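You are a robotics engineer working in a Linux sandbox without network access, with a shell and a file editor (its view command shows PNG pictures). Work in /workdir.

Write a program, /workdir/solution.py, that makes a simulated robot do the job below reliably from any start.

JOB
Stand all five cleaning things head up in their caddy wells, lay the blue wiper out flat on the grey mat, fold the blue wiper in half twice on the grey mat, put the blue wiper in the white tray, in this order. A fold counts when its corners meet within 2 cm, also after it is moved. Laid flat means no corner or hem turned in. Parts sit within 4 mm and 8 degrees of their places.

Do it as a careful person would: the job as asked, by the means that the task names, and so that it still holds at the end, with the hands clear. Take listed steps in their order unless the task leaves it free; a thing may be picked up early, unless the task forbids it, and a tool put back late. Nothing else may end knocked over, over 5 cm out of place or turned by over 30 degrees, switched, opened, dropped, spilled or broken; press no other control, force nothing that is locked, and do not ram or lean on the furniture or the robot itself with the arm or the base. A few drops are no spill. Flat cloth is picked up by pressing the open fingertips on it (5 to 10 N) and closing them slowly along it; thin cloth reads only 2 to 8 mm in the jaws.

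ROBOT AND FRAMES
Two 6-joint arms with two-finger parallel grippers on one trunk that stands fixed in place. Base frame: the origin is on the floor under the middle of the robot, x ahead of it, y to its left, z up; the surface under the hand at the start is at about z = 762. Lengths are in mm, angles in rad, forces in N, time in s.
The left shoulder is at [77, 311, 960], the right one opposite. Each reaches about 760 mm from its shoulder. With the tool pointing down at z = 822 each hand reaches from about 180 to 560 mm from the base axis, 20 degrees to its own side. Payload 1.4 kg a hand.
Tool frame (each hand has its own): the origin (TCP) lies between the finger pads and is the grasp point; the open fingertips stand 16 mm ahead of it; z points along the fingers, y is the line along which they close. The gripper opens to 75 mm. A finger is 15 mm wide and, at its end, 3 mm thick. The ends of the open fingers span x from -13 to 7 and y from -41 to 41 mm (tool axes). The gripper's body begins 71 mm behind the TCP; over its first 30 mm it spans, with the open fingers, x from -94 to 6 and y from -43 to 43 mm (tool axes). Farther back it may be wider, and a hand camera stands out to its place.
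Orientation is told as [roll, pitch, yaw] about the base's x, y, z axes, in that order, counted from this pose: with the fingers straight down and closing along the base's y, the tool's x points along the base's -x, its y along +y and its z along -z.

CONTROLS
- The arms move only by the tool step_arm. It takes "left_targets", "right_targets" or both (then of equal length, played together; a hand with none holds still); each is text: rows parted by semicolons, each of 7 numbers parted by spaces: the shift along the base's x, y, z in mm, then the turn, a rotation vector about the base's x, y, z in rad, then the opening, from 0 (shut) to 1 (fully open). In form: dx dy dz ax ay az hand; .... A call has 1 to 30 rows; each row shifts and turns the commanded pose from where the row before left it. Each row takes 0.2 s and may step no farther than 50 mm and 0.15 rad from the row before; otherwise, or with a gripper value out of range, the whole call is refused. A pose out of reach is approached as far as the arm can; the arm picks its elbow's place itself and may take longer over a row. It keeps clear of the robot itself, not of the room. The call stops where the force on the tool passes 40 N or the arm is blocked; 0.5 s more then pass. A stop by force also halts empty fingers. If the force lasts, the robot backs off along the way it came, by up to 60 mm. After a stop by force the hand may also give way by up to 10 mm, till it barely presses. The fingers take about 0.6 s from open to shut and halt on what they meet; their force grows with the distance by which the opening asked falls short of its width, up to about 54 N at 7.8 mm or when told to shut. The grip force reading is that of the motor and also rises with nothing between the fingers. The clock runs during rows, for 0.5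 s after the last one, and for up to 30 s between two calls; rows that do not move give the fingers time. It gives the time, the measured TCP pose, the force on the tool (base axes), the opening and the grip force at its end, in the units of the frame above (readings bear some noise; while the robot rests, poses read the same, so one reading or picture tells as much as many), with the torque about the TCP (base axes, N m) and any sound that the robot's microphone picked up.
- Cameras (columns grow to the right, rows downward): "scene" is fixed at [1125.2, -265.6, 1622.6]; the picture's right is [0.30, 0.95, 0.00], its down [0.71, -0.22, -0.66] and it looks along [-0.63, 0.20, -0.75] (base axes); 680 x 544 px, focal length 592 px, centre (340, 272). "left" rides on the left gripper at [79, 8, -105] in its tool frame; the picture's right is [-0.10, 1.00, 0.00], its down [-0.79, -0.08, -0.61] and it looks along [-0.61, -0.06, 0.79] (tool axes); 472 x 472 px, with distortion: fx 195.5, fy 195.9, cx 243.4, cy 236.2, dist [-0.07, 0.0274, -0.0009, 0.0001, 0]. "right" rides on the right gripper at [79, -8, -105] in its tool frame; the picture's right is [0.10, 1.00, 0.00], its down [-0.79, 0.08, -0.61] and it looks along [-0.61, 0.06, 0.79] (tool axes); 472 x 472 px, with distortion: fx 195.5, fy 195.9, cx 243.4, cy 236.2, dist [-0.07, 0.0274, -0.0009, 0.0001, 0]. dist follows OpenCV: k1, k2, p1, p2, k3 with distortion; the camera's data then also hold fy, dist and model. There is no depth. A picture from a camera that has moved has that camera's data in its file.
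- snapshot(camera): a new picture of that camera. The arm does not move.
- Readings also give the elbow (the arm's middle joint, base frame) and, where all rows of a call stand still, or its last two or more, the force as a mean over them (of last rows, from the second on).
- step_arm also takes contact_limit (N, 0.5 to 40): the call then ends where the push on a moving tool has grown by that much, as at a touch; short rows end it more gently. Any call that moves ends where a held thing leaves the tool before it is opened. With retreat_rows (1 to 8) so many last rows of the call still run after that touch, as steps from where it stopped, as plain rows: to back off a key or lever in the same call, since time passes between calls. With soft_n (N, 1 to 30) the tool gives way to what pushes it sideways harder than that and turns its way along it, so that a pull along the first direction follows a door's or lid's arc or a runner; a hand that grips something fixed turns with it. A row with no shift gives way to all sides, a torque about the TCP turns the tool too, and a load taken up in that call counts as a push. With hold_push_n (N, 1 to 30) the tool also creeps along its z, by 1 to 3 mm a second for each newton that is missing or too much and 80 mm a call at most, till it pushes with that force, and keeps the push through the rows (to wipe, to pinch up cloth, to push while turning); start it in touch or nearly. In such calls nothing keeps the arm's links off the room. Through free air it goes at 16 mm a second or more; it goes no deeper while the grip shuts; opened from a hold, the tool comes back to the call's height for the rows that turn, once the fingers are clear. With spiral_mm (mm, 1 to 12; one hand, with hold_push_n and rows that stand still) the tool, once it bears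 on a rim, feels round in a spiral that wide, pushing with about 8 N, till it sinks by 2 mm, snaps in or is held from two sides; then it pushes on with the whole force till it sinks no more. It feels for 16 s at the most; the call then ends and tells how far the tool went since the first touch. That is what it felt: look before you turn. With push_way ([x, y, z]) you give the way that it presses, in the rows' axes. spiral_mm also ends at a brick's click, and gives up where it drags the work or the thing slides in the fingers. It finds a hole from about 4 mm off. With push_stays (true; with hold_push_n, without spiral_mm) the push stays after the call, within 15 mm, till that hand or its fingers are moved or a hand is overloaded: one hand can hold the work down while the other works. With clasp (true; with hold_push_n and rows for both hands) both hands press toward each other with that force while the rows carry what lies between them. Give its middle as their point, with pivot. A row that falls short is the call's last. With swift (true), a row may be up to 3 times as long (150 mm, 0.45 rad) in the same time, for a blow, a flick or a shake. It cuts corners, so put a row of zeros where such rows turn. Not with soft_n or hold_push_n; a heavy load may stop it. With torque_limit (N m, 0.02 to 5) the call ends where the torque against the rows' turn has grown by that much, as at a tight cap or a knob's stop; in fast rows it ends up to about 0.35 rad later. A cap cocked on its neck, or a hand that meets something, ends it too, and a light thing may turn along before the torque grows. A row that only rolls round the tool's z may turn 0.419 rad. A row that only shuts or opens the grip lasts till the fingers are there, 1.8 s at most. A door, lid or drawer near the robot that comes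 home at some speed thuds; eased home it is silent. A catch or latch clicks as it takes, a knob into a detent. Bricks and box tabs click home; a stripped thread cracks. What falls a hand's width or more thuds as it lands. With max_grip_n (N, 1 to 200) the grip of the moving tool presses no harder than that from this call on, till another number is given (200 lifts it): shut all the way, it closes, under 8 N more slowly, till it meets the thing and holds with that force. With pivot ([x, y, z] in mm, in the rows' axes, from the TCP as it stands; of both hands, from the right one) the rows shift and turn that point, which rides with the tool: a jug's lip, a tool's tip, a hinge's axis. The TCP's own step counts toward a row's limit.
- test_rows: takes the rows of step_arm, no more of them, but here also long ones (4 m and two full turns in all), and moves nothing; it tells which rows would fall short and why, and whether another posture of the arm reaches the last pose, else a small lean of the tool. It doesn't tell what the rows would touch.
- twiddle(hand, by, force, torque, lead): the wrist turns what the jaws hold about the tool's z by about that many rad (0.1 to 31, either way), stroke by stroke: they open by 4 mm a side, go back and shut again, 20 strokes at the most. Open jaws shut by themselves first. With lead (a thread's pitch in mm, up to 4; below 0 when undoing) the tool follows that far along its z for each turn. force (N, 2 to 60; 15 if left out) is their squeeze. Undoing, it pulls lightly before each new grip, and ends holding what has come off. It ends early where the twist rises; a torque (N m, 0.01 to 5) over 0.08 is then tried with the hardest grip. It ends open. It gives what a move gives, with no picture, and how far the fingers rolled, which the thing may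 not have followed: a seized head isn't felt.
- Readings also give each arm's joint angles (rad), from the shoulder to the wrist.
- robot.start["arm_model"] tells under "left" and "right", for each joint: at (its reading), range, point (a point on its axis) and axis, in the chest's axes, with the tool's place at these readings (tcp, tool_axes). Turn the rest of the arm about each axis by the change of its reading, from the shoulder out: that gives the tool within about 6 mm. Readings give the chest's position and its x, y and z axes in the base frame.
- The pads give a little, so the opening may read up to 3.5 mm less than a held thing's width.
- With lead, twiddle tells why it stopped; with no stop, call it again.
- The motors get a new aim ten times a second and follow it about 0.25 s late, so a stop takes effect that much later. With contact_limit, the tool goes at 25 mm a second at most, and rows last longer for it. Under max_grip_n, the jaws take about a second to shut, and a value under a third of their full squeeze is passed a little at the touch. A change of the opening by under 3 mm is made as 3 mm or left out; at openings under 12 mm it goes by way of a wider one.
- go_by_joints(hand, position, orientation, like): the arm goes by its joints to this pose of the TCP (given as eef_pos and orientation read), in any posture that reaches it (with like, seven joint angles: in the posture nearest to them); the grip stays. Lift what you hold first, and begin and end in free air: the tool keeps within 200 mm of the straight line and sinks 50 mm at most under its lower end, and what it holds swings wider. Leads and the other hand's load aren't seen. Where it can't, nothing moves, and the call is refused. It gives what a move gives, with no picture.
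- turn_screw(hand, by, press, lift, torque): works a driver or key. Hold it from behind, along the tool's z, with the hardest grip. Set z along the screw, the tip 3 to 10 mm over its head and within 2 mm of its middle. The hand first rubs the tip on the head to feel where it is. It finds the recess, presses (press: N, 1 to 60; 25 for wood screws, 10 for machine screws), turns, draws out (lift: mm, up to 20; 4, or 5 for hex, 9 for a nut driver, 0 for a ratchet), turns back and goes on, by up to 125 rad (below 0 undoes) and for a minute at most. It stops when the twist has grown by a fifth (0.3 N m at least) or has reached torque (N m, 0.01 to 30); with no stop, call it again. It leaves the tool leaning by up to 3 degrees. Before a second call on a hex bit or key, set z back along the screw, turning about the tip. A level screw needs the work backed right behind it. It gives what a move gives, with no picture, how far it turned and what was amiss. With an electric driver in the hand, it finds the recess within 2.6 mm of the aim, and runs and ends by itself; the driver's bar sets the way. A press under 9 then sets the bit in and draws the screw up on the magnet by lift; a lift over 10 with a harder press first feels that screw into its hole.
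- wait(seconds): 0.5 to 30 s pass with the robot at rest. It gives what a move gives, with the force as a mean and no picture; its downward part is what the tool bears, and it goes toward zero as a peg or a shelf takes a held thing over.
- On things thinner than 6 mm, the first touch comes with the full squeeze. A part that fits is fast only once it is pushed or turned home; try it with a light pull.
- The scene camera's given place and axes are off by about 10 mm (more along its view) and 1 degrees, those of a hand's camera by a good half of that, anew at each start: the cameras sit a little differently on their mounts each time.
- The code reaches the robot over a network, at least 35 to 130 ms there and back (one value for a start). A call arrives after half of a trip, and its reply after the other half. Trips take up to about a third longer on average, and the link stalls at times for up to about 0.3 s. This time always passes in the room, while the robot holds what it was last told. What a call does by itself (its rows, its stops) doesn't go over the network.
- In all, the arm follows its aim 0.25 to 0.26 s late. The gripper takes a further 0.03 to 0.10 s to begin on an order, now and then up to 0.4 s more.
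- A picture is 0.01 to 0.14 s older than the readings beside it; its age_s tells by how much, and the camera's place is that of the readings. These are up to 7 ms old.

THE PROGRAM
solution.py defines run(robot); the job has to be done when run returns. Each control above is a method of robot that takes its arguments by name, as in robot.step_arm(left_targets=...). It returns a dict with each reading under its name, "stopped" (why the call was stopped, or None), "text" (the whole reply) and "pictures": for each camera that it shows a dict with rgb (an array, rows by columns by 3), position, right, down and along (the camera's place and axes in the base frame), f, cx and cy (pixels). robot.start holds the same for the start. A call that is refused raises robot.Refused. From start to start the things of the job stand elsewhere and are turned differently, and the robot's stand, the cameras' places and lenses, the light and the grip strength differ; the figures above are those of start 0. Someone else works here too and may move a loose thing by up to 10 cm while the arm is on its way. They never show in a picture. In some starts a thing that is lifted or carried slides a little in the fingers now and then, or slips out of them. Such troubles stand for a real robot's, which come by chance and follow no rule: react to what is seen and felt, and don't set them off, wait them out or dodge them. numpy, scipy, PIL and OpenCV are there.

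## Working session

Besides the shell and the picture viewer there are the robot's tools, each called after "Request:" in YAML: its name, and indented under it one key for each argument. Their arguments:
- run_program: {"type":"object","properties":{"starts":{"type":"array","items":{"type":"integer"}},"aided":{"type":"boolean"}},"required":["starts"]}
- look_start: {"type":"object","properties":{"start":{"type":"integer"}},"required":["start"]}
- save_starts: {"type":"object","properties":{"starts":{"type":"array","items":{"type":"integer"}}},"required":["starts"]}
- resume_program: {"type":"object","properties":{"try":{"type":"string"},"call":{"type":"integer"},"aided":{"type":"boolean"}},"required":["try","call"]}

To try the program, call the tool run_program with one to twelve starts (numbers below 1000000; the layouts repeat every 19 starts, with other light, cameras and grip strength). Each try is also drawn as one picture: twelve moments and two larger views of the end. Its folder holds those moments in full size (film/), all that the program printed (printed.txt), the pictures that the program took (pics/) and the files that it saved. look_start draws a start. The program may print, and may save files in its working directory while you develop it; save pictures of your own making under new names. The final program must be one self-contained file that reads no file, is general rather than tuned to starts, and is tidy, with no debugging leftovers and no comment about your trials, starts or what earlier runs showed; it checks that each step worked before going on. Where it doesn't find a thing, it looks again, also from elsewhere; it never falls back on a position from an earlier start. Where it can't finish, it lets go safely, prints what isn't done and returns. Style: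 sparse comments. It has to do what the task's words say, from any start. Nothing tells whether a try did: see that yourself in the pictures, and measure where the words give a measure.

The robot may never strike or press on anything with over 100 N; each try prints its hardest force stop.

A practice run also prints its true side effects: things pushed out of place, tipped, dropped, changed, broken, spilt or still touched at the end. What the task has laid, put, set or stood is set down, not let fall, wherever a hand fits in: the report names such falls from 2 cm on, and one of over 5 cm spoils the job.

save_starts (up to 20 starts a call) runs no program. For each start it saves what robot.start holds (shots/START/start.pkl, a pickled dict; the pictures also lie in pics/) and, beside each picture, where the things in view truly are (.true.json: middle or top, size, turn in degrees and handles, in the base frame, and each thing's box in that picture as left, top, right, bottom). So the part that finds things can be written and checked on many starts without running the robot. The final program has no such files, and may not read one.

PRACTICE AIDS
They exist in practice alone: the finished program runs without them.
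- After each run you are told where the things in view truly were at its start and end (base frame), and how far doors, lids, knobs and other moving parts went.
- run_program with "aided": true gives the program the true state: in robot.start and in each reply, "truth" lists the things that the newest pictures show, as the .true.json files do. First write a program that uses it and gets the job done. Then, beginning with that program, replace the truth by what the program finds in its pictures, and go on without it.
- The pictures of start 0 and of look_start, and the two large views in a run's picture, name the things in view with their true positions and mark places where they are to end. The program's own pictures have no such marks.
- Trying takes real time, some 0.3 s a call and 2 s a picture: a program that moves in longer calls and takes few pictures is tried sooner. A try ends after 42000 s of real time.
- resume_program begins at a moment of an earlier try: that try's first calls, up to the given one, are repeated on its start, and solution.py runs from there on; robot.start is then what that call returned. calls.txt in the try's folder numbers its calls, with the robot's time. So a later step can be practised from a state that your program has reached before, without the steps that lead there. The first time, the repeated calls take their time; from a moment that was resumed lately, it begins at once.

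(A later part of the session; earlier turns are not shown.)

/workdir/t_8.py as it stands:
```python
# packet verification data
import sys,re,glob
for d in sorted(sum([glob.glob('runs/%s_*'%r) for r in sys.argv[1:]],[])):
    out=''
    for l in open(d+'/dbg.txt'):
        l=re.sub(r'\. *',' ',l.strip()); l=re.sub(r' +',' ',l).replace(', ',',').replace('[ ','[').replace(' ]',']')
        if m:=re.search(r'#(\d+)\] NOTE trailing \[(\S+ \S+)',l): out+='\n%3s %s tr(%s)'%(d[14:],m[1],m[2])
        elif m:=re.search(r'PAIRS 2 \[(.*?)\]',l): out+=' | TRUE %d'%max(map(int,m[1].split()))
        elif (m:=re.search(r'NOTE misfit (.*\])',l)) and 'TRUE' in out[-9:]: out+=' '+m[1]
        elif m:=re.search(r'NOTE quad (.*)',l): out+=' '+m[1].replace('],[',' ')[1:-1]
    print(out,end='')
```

```bash
cd /workdir && cat > t_13.py <<'EOF'
# ironing: corners before/after; and classifier table
import re,glob,sys,numpy as np
allc=[]
for d in sorted(sum((glob.glob(f'runs/{n}_*') for n in sys.argv[1:]),[])):
    prev=None; ir=0
    for l in open(d+'/dbg.txt'):
        if 'ironed' in l: ir+=1
        if 'NOTE flaws' in l:
            A=[np.array(x.split(),float) for x in re.findall(r'\[([^\]#]*)\]',l)]
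            if len(A)<4: continue
            for k in range(4): allc.append((k,A[0][k],A[1][k],A[2][k],A[3][k]))
            if ir and prev:
                for k in range(4):
                    if prev[3][k]>11 or A[3][k]>11: print(d[5:8],d[14:],'k',k,'(%d,%d) %d -> (%d,%d) %d'%(prev[0][k],prev[1][k],prev[3][k],A[0][k],A[1][k],A[3][k]),end=' | ')
                print()
            prev=A; ir=0
C=np.array(allc)
for k in (0,3):
    c=C[C[:,0]==k]; print('corner',k)
    for v in range(3,13): print('  close',v,' '.join('%d/%d'%(r[1],r[4]) for r in sorted(c[c[:,2]==v].tolist(),key=lambda r:r[4]))[-150:])
EOF
python3 t_13.py 117 121 122
```

```text
117 78 k 0 (5,10) 12 -> (5,7) 9 | 117 78 k 1 (9,12) 20 -> (8,13) 20 | 
117 78 k 0 (10,13) 22 -> (7,8) 15 | 
117 79 k 0 (16,28) 49 -> (19,24) 42 | 
117 79 k 0 (19,24) 42 -> (2,3) 3 | 
117 79 k 3 (14,15) 23 -> (14,14) 22 | 
117 79 k 2 (4,4) 4 -> (11,3) 12 | 117 79 k 3 (14,14) 22 -> (11,6) 4 | 
117 79 k 2 (11,3) 12 -> (10,4) 12 | 

121 100 k 3 (9,10) 18 -> (10,11) 19 | 
121 100 k 0 (23,25) 40 -> (19,20) 32 | 
121 100 k 3 (18,17) 28 -> (7,8) 19 | 
121 101 k 0 (15,11) 18 -> (11,9) 13 | 
121 101 k 0 (10,11) 17 -> (8,7) 13 | 

121 107 k 0 (28,32) 58 -> (31,34) 60 | 
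121 111 k 3 (16,20) 24 -> (14,13) 17 | 
121 96 k 3 (10,15) 21 -> (15,15) 18 | 
121 99 k 0 (11,22) 35 -> (14,18) 29 | 
122 100 k 3 (15,21) 37 -> (2,12) 22 | 
122 100 k 3 (15,20) 39 -> (1,10) 21 | 
122 115 k 2 (15,13) 17 -> (10,11) 10 | 
122 115 k 2 (11,14) 12 -> (11,14) 12 | 122 115 k 3 (2,1) 15 -> (2,2) 13 | 
corner 0
  close 3 6/2 5/2 12/2 2/3 8/3 14/3 4/3 5/3 3/3 5/3 16/3 9/3 8/4 6/5 3/5 5/5 2/5 3/7 1/8 1/8 2/9
  close 4 4/2 7/3 4/3 6/3 5/3 4/3 6/3 8/3 5/3 6/3 8/3 7/4 7/4 6/4 8/4 5/4 6/5 5/5 11/5 3/6 5/6 6/6 3/6 2/8
  close 5 4/3 7/3 8/3 8/3 7/3 12/4 7/4 9/4 7/4 7/4 6/5 5/6 6/6
  close 6 6/4 7/4 5/4 7/4 7/5 8/5 9/5 8/5 10/5 7/5 9/6 7/6 7/7 5/9 6/9
  close 7 8/5 12/6 9/6 8/7 7/7 7/7 8/7 5/9 6/9 8/13 5/14 5/20 5/21
  close 8 8/6 8/7 7/12 7/15 7/15 3/16
  close 9 9/8 11/8 11/9 11/13
  close 10 5/12
  close 11 10/17 15/18
  close 12 9/23
corner 3
  close 3 7/2 2/2 7/2 3/2 5/4 4/4 3/4 2/5 5/6 2/7 2/8 2/8 5/8 5/8
  close 4 5/2 4/2 3/3 6/3 5/4 5/4 6/4 3/4 5/5 2/6 5/6 7/10 6/11
  close 5 5/4 5/6 5/9 3/10 5/12
  close 6 11/4 6/4 1/8 7/8 6/9 6/10 6/11 1/12
  close 7 7/6 7/6 6/6 6/6 3/15 6/18
  close 8 6/7 7/19
  close 9 2/15 1/20
  close 10 2/16 1/16 9/18 1/21
  close 11 10/19
  close 12 2/22
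```

```bash
cd /workdir && python3 t_8.py 121 | awk -F'|' '{print $1, $3}' | cut -c1-60 | paste - - ; W=420 python3 cv.py 5 320 122_118:384-416/stack,under,shut,gate,packet 122_131:587-620/stack,under,shut,gate,packet
```

```text
 	101 367 tr(1 -4)   TRUE 17 4 3 [4 9 4 3]
101 552 tr(3 -6)   TRUE 14 6 2 [1 7 3 3]	101 795 tr(3 -6)   TRUE 18 2 4 [3 1 4 3]
102 316 tr(1 -4)   TRUE 8 23 3 [2 6 2 4] 	102 715 tr(2 -6)   TRUE 10 5 2 [2 3 2 6]
103 469 tr(2 0)   TRUE 12 7 3 [3 1 2 5]	103 642 tr(4 -1)   TRUE 12 6 3 [3 2 1 9]
105 358 tr(2 0)   TRUE 13 7 6 [2 3 2 3]	105 526 tr(1 -1)   TRUE 11 6 5 [3 2 4 6]
105 811 tr(0 -2)   TRUE 12 10 4 [3 3 3 8]	107 469 tr(1 -1)   TRUE 12 8 2 [3 3 2 12]
107 633 tr(0 -0)   TRUE 11 7 2 [2 7 3 8]	110 312 tr(2 -4)   TRUE 6 4 3 [3 1 2 6]
110 492 tr(0 -2)   TRUE 6 8 5 [4 2 1 5]	110 688 tr(1 -3) 
110 822 tr(-0 -2) 	 96 638 tr(-0 -3)   TRUE 23 22 6 [4 2 6 11] 
 96 815 tr(-1 -5)   TRUE 10 37 6 [4 4 7 7] 	 97 318 tr(1 -2)   TRUE 7 4 2 [2 2 1 2]
 97 524 tr(1 -0)   TRUE 7 4 1 [2 5 2 4]	 97 726 tr(1 2)   TRUE 10 5 6 [2 3 3 3]
 99 470 tr(-1 -3)  	 99 615 tr(-1 -5)   TRUE 8 36 5 [4 6 3 12] 
```

View /workdir/v/a.png

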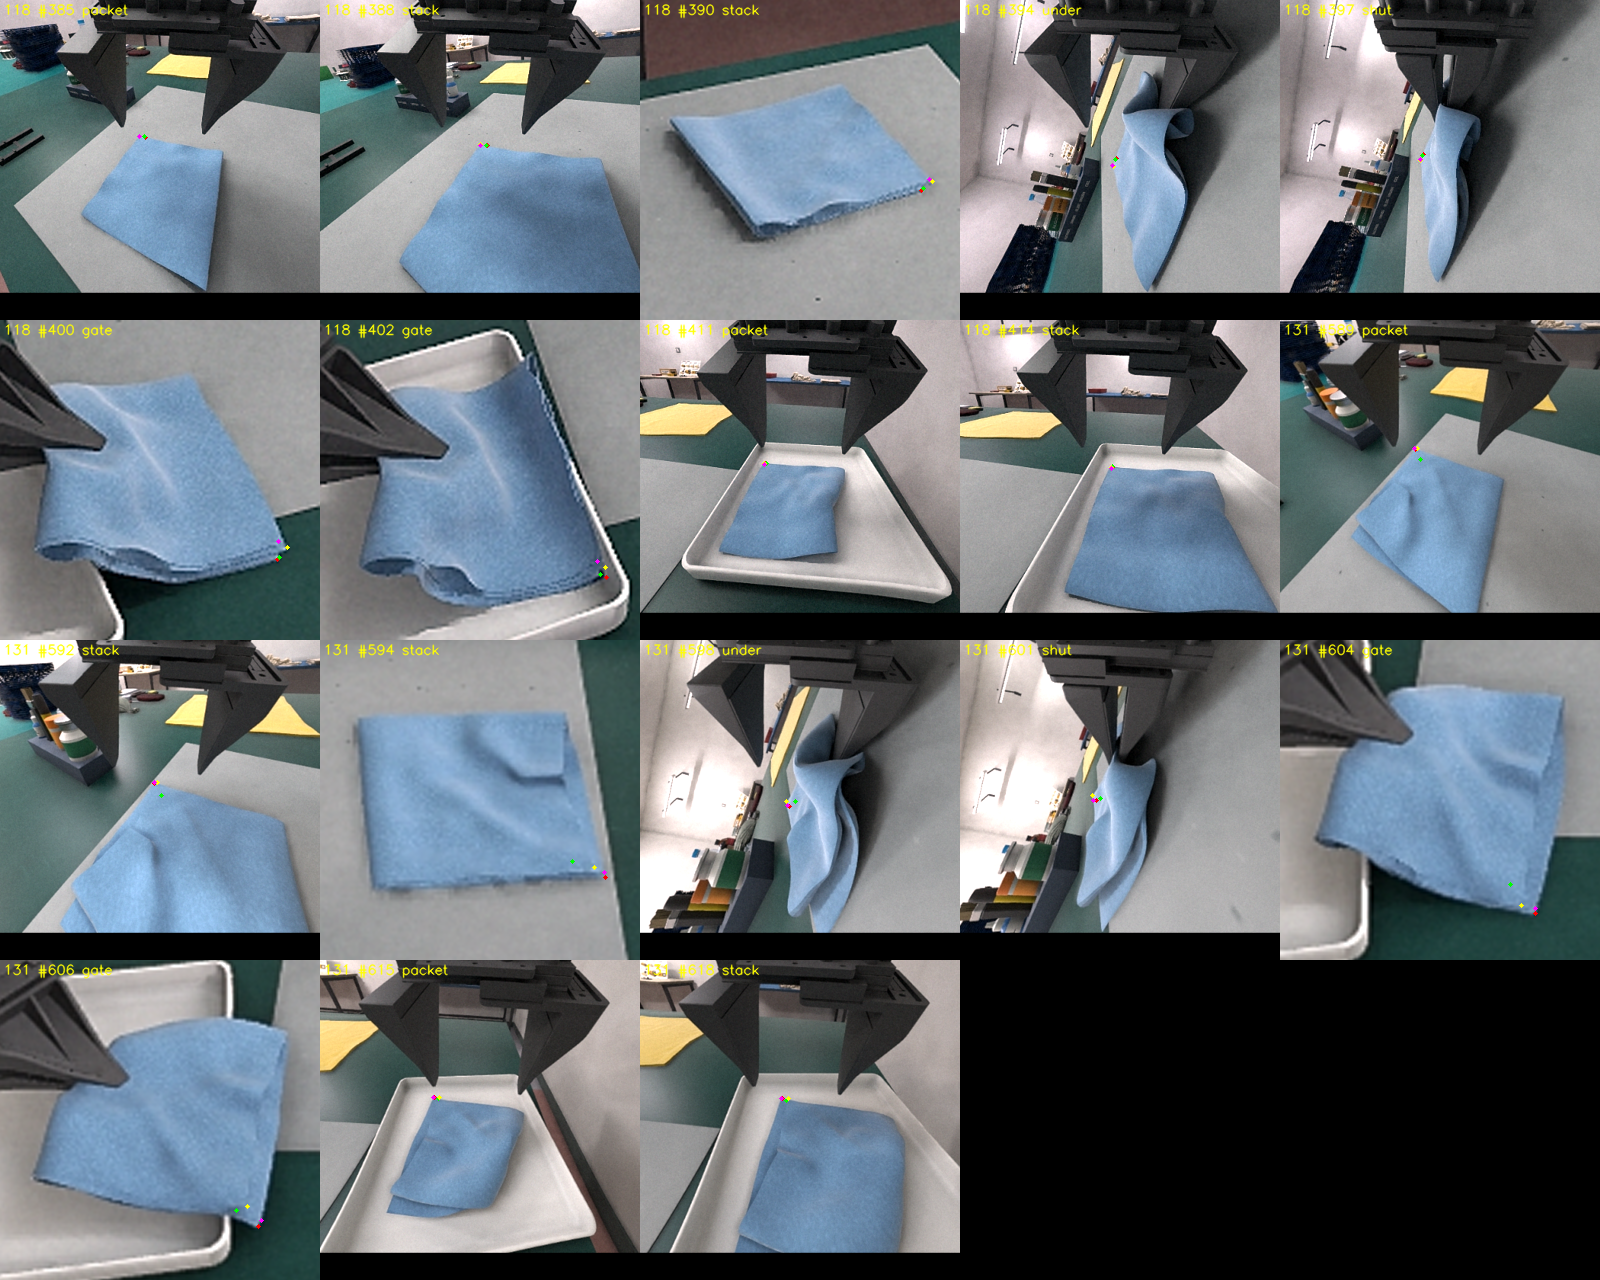

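```bash
cd /workdir && ls && wc -l src/*.py && cat src/main.py && cat src/folds.py
```

```text
an1.py
an2.py
an3.py
an4.py
an5.py
an6.py
an7.py
an8.py
b.sh
build.py
cal.pkl
cams.py
close.pkl
corners.pkl
cv.py
dev.py
e1.py
ed.py
exp_a.py
exp_c.py
exp_d.py
exp_e.py
exp_h.py
exp_i.py
exp_j.py
exp_k.py
exp_lib.py
exp_m.py
exp_p.py
exp_r.py
exp_s.py
exp_t.py
exp_u.py
exp_w.py
exp_x.py
exp_y.py
fake.py
k1.py
k2.py
k3.py
k4.py
k5.py
l.sh
lay_all.py
lg.sh
lg2.sh
lt.py
lv.sh
m.sh
mont.py
oc.py
old
ov.py
parts.txt
pics
pv.py
runs
sa.py
sc.py
sd.py
sf.py
sh.py
shots
show.py
sight.pkl
solution.py
sp.py
sp.sh
sq.py
src
st.py
start0
sv.py
sv2.py
sv3.py
t_1.py
t_10.py
t_11.py
t_12.py
t_13.py
t_2.py
t_3.py
t_4.py
t_5.py
t_6.py
t_7.py
t_8.py
t_9.py
t_b.py
t_c.py
t_c2.py
t_d.py
t_e.py
t_f.py
t_h.py
t_k.py
t_l.py
t_m.py
t_p.py
t_q.py
t_r.py
t_s.py
t_u.py
tf.sh
tv.py
uv.py
v
v.py
   148 src/arm.py
   115 src/cam.py
   587 src/cloth.py
   106 src/debug.py
     6 src/exp_v.py
    17 src/exp_z.py
   114 src/find.py
   223 src/folds.py
    80 src/geom.py
    86 src/kin.py
    32 src/lab.py
    54 src/main.py
    38 src/models.py
   151 src/plan.py
   276 src/rig.py
   173 src/shape.py
    95 src/sheet.py
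    54 src/space.py
   317 src/stow.py
  2672 total
def prepare(rig):
    """Finds the mat and the tray, and measures both arms against the mat."""
    if not rig.find_mat():
        rig.park()
        if not rig.find_mat():
            raise Trouble("the grey mat isn't in sight")
    rig.park(rig.left)
    for arm in (rig.right, rig.left):
        rig.calibrate(arm)
        e = arm.error; log(arm.side, len(arm.sightings), len(arm.tips), np.degrees(e[:6]), e[6:9], np.degrees(e[9:12]), e[12:15], np.degrees(e[15:18]))  #DBG
        rig.park(arm)
    locate_tray(rig)
    checkpoint(rig, "cal")  #DBG


def work(rig, undone):
    """Does the job, striking each step off the list once the pictures show it done."""
    if not RESUME: prepare(rig)  #DBG
    if "stage" not in STATE.get("more", {}): left = Stower(rig).stow_all(); log("LEFT", left); seats(rig)  #DBG
    else: left = []  #DBG
    """  #DBG
    prepare(rig)
    left = Stower(rig).stow_all()
    """  #DBG
    if left:
        raise Trouble("not in the caddy: " + ", ".join(left))
    del undone[0]
    folder = Folder(rig)
    folder.__dict__.update(STATE.get("more", {}))  #DBG
    try:
        folder.finish()
        while log("NOTE DONE") or rig.reply["t"] < CYCLE: folder.stage, folder.layered = 0, True; folder.finish()  #DBG
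    finally:
        del undone[:folder.stage]


def run(robot):
    undone = ["standing the cleaning things in their wells", "laying the blue wiper out flat", "the first fold",
              "the second fold", "putting the blue wiper in the tray"]
    rig, STATE["more"] = restore(robot) if RESUME else (Rig(Spy(robot)), {})  #DBG
    """  #DBG
    rig = Rig(robot)
    """  #DBG
    try:
        work(rig, undone)
    except (Trouble, robot.Refused) as trouble:
        print(f"Stopped: {trouble}.")
        log("TROUBLE END", trouble, why())  #DBG
        with suppress(Trouble, robot.Refused):
            rig.park()
    except Late: log("TROUBLE LATE")  #DBG
    except Exception: import traceback; log(traceback.format_exc()[-700:]); print("EXCEPTION")  #DBG
    log("NOTE END", len(undone)); dump(rig)  #DBG
    print("Not done: " + "; ".join(undone) + "." if undone else "The job is done.")
def blade(tip, course, pitch, gap=0.0, flip=0.0):
    """The hand on its side, pointing along the course, with its lower fingertip at this point; then turned over about x."""
    T = at_tip(vec(*tip), rot(-flip * X) @ tool_pose((0, 0, 0), course - np.pi / 2, np.pi / 2 - pitch, course)[:3, :3])
    return shifted(T, gap / 2 * T[:3, 1])


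def frame_at(point, left):
    return pose(point, rot((bearing(left) - np.pi / 2) * Z))


class Folder(Wiper):
    """Folds the blue wiper and puts it away."""

    COURSES = (1.15, 1.3, 1.45, 1.57)

    def __init__(self, rig):
        super().__init__(rig)
        self.stage = 0

    @staticmethod
    def lying_down(tip):
        return [blade(tip + shift, *rest) for shift, *rest in ((8 * Z, 0.35, 0.6), (vec(4, 0, 6), 0.45, 0.55, 66))]

    @staticmethod
    def furrow(far_right, course):
        """The lower finger's way along under the strip's right end."""
        spots = (((-130, 20, 4), 0.8, 0.52), ((-129, 18, 3), course, 0.44), ((-63, 18, 3), course, 0.44), ((-60, 25, 4), course, 0.44))
        return [far_right @ blade(*spot, 66) for spot in spots]

    def fold_once(self):
        """Lays the wiper down doubled, with the crease toward the robot; the right hand's lower finger stays under it."""
        rig, arm = self.rig, self.right
        corners = np.array([(x, y, 0) for x in (-15, 137) for y in (-155, 141)])
        places = itertools.product(self.COURSES[:3], (0.1, 0.2, 0), (20, 30, 10, 0, -15), (375, 350, 400))
        ends = ((course, pose((x, self.mat[1] + dy, MAT_TOP), rot(turn * Z))) for course, turn, dy, x in places)
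        ends = [end for course, end in ends if self.on_mat(apply(end, corners), 10)
                and rig.allows({arm: end @ (self.lying_down(-133 * Y) + self.furrow(pose((140, -163, 0)), course))}, 4, gap=66)]
        self.lift_ridge(0.507)
        self.lay_doubled(self.sideways, SIDE / 2 - 21, ends)
        frame = frame_at(vec(*tip_of(arm.aim)[:2], MAT_TOP), self.left.tip - arm.tip)
        self.slip_off(self.left)
        rig.park(self.left)
        shut, opened = frame @ self.lying_down(0 * Y)
        rig.move({arm: shut}, 10)
        rig.play({arm: between(shut, opened, 8)}, {arm: np.linspace(0, 66 / 75, 9)[1:]})
        STATE["tag"] = "half"; rig.look("right")  #DBG
        size, stray, blunt = self.glance(MAT_TOP + 2).misfit(SIDE, SIDE / 2)
        pairs(self, 1); log("NOTE misfit", round(size), round(stray), blunt.round(), self.on_mat(), (arm.tip - self.mat * Y).round(), round(bearing(frame[:3, 0]), 2))  #DBG
        if size > 25 or blunt[1:].max() > 18 or not self.on_mat():
            raise Trouble("the first fold came out askew")

    def slide(self, poses, lag=0 * Z):
        """Slides the lower finger over the mat."""
        arm = self.right
        self.holds[arm] = None
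        if not self.rig.move({arm: [shifted(arm.pushing(T, -1.2 * Z), lag) for T in poses]}, 7):
            raise Trouble("the finger doesn't get under the blue wiper")
        STATE["tag"] = "under"; log("NOTE under", arm.tip - tip_of(poses[-1]), arm.force)  #DBG

    def clamp(self, T):
        """Shuts the hand on what lies on its lower finger."""
        rig, arm = self.rig, self.right
        shut = shifted(T, 15 * Z - arm.opening * 75 / 2 * T[:3, 1])
        shut = at_tip(tip_of(shut), shut[:3, :3] @ rot(0.05 * X))
        rig.play({arm: between(arm.aim, shut, 7)}, {arm: np.linspace(arm.opening, 0, 8)[1:]})
        rig.grip({arm: 0.0})
        STATE["tag"] = "shut"; rig.look("right"); log("NOTE clamp", arm.gap)  #DBG
        self.check_holds()

    def plough(self):
        """Slides the lower finger from the crease to beyond the middle of the strip's right end, and clamps it there."""
        rig, arm = self.rig, self.right
        _, far_right, far_left, _ = self.sheet.quad()
        frame = frame_at(far_right, far_left - far_right)
        course = max(self.COURSES, key=lambda course: min(5, rig.clearance({arm: self.furrow(frame, course)}, 66).min()))
        hem = lambda sheet: sheet.edge_point(apply(frame, 25 * Y), frame[:3, 0]) @ frame[:3, 0]
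        poses, before = self.furrow(frame, course), hem(self.sheet)
        try:
            if pin := self.choose({self.left: easiest(self.left, apply(frame, vec(-70, 140, 3)))}):
                self.press(pin)
            self.slide(poses)
            rig.look("right")  #DBG
        finally:
            rig.park(self.left)
        STATE["tag"] = "end"  #DBG
        pushed = np.clip(hem(self.glance(MAT_TOP + 2)) - before, 0, 30)
        log("NOTE pushed", bool(pin), round(hem(self.sheet) - before, 1))  #DBG
        self.clamp(poses[-1])
        return frame @ pose(pushed * vec(1, 0.45, 0)), course

    def trailing(self, left):
        """The frame of the two corners at the strip's trailing end, going by its crease."""
        sheet = self.glance(MAT_TOP + 2)
        sheet.blue[(sheet.GRID - self.right.tip) @ left < 100] = 0
        sheet.trace()
        STATE["tag"] = "drawn"  #DBG
        sheet.refine(self.close_view(self.left, sheet.middle + 30 * left), sheet.middle + 30 * left, 160)
        self.rig.park(self.left)
        near_right, _, far_left, near_left = sheet.quad()
        frame = frame_at(near_left, near_left - near_right) @ pose(146 * X)
        pairs(self, "drawn"); LOG[-1]["frame"] = frame; log("NOTE trailing", apply(inv(frame), far_left).round(), sheet.misfit(SIDE, SIDE)[2].round())  #DBG
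        if norm(far_left - frame[:3, 3]) > 14 or np.linalg.norm(sheet.ring - far_left, axis=1).min() > 16:
            raise Trouble("the first fold came out askew")
        return frame

    def fold_again(self):
        """Clamps the strip's right end, draws the strip within reach and turns the end over like a page."""
        rig, arm = self.rig, self.right
        frame, course = self.plough()
        x, depth, _ = apply(inv(frame), arm.tip)
        if x < -80:
            raise Trouble("the finger doesn't get under the blue wiper")
        turn = ((-252, 42, 0.6), (-219, 58, 1.2), (-174, 62, 1.55), (-124, 62, 1.55), (-66, 50, 1.3), (-3 - depth, 22, 1.1))
        arc = lambda frame: [frame @ blade((x, y, z), course, 0.47, 0, flip) for y, z, flip in turn]
        back = next((back for back in range(0, 170, 10) if arm.reaches(arc(frame @ pose((SIDE - 28 - back) * Y))[-3:], 0).all()), 170)
        log("NOTE course", course, "back", back, "x", round(x), round(depth)); LOG[-1]["clamp"] = (x, depth)  #DBG
        if back:
            self.carry({arm: [frame @ blade((x, y, 36), course, 0.47) for y in (25, 30 - back)]}, 14)
        frame = self.trailing(frame[:3, 1])
        self.carry({arm: arc(frame)}, 15)
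        rig.settle({arm: arc(frame)[-1]}, 2, 2)
        STATE["tag"] = "arc"; rig.look("scene"); log("NOTE arc", apply(inv(frame), arm.tip))  #DBG
        rig.play({arm: leaned(arm, between(arm.aim, shifted(arm.aim, 30 * frame[:3, 1] + 12 * Z), 5))}, {arm: np.linspace(0.15, 0.7, 5)})
        self.withdraw(arm)
        neat = self.folded()
        log("NOTE quad", apply(inv(frame), self.sheet.quad())[:, :2].round().astype(int).tolist())  #DBG
        if not (neat and self.on_mat()) or np.abs(apply(inv(frame), self.sheet.quad()[2]) - 1.5 * Y).max() > 11:
            raise Trouble("the second fold came out askew")

    def close_view(self, arm, point, distance=110):
        rig, way = self.rig, bearing(point - arm.chain.base)
        poses = (tool_pose(point, way / 2, lean, way) @ pose((-30, 0, -distance - more)) for more in (0, 50, 100) for lean in np.arange(0, 1.1, 0.05))
        goal = next((T for T in poses if rig.allows({arm: [T]}, 30 if self.holds else 15, gap=75)), None)
        if goal is None:
            return rig.look("scene")
        rig.travel(arm, goal, 1.0)
        rig.wait(0.5)
        return rig.learn(arm)

    def folded(self, z=MAT_TOP + 4):
        sheet = self.survey(z)
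        STATE["tag"] = "packet"  #DBG
        sheet.refine(self.close_view(self.right, sheet.middle), sheet.middle, 150)
        size, stray, blunt = sheet.misfit(SIDE / 2, SIDE / 2)
        pairs(self, 2); log("NOTE misfit", round(size), round(stray), blunt.round(), self.on_mat())  #DBG
        STATE["tag"] = "stack"; self.close_view(self.right, 0.7 * sheet.quad()[2] + 0.3 * sheet.middle - 25 * X, 75)  #DBG
        return size < 17 and stray < 14 and blunt.max() < 18

    def scoop(self, wanted):
        """Clamps all four layers of the packet at its second crease, with the hand as near to this course as there is room."""
        rig, arm = self.rig, self.right
        near_right, far_right, far_left, near_left = self.sheet.quad()
        frame = frame_at((near_right + far_right) / 2, far_left + near_left - far_right - near_right)
        way = lambda course: [frame @ blade(((depth - 75) / np.tan(max(course, 1.15)), depth, 2), course, 0.39, 66) for depth in (-20, -10, 78)]
        courses = sorted((0.85, 1.0, *self.COURSES), key=lambda course: abs(course - wanted))
        course = next((course for course in courses if rig.allows({arm: way(course)}, 3, gap=66)), None)
        if course is None:
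            raise Trouble("there is no room to take the folded wiper")
        rig.travel(arm, shifted(way(course)[0], 50 * Z), 66 / 75)
        self.slide(way(course), self.lower({arm: way(course)[0]})[arm])
        rig.look("right")  #DBG
        self.clamp(way(course)[-1])
        return frame[:3, 1], course

    def put_away(self):
        """Trails the packet low, crease first, over the tray's rim and draws the finger out from under it."""
        rig, arm = self.rig, self.right
        rig.park()
        tray = locate_tray(rig)
        tray = pose(vec(*tray[:2, 3], TABLE + 4), rot(wrap(4 * bearing(tray[:3, 0])) / 4 * Z))
        held = lambda frame, spot, course, flip=0.5: frame @ blade(spot, course, 0, 0, flip)
        # The hand turns the packet so that its open edges trail, as far as the wrist allows.
        turned = lambda frame, spots, most: next((c for c in np.arange(most, 0.6, -0.05) if arm.reaches([held(frame, spot, c) for spot in spots]).all()), 0.6)
        final = turned(tray, ((0, 185, 30), (0, -50, 30)), 1.25)
        left, course = self.scoop(final - 0.05)
        start, gate, final = vec(*arm.tip[:2], MAT_TOP), apply(tray, 185 * Y), min(final, course + 0.1)
        spots = [start + share * level(gate - start) + 35 * Z for share in (0.3, 0.65)]
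        self.carry({arm: [held(frame_at(start, left), (0, -15, 35), course),
                          *(held(np.eye(4), spot, turned(np.eye(4), [spot], course + bearing(start - gate) - np.pi / 2)) for spot in spots),
                          held(tray, (0, 185, 40), final), held(tray, (0, 135, 42), final)]}, 16)
        STATE["tag"] = "gate"; rig.look("scene")  #DBG
        self.carry({arm: [held(tray, (0, 90, 42), final), held(tray, (0, 45, 38), final)]}, 16)
        ring = apply(inv(tray), self.glance(TABLE + 27).ring)
        tip = apply(inv(tray), arm.tip)
        x = np.clip(tip[0] - (ring[:, 0].min() + ring[:, 0].max()) / 2, -25, 25)
        y = np.clip(tip[1] - ring[:, 1].max() + 72, -62, 0)
        log("NOTE over rim", tip.round(), ring[:, :2].min(0), ring[:, :2].max(0), round(x), round(y), course, round(final, 2))  #DBG
        ways = ({arm: [held(tray, (x, y, 22), final, flip), held(tray, (x - 25, y - 55, 46), final, flip)]} for flip in (0.5, 0.65, 0.8, 0.95))
        down, out = self.first_allowed(ways, margin=6)[arm]
        self.carry({arm: down}, 14)
        STATE["tag"] = "down"; rig.look("scene")  #DBG
        rig.play({arm: leaned(arm, between(down, out, 8))}, {arm: 0.35})
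        self.withdraw(arm)
        neat, ring = self.folded(TABLE + 8), apply(inv(tray), self.sheet.ring)
        log("NOTE in tray", ring[:, :2].min(0), ring[:, :2].max(0))  #DBG
        if not neat or np.abs(ring[:, :2]).max() > 118:
            raise Trouble("the blue wiper doesn't lie folded in the tray")

    def finish(self):
        """Goes through the stages, and begins anew where the folds have come apart."""
        stages, setbacks, again = (self.spread, self.fold_once, self.fold_again, self.put_away), 0, False
        if self.stage == 2: self.glance(MAT_TOP + 2); self.holds[self.right] = None  #DBG
        elif self.stage == 3: self.folded()  #DBG
        elif self.stage: self.survey()  #DBG
        while self.stage < len(stages):
            checkpoint(self.rig, "stage%d" % self.stage, stage=self.stage, layered=self.layered)  #DBG
            try:
                stages[self.stage]()
                self.stage += 1
            except Trouble as trouble:  #DBG
                log("TROUBLE SETBACK", trouble, why())  #DBG
                """  #DBG
            except Trouble:
                """  #DBG
                self.let_go()
                setbacks += 1
                if setbacks > 10 or not self.stage:
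                    raise
                worth_a_look, again = self.stage == 3 and not again, False
                with suppress(Trouble):
                    again = worth_a_look and self.folded()
                if not again:
                    self.stage, self.layered, self.doubled = 0, self.stage > 1, self.stage == 1
```

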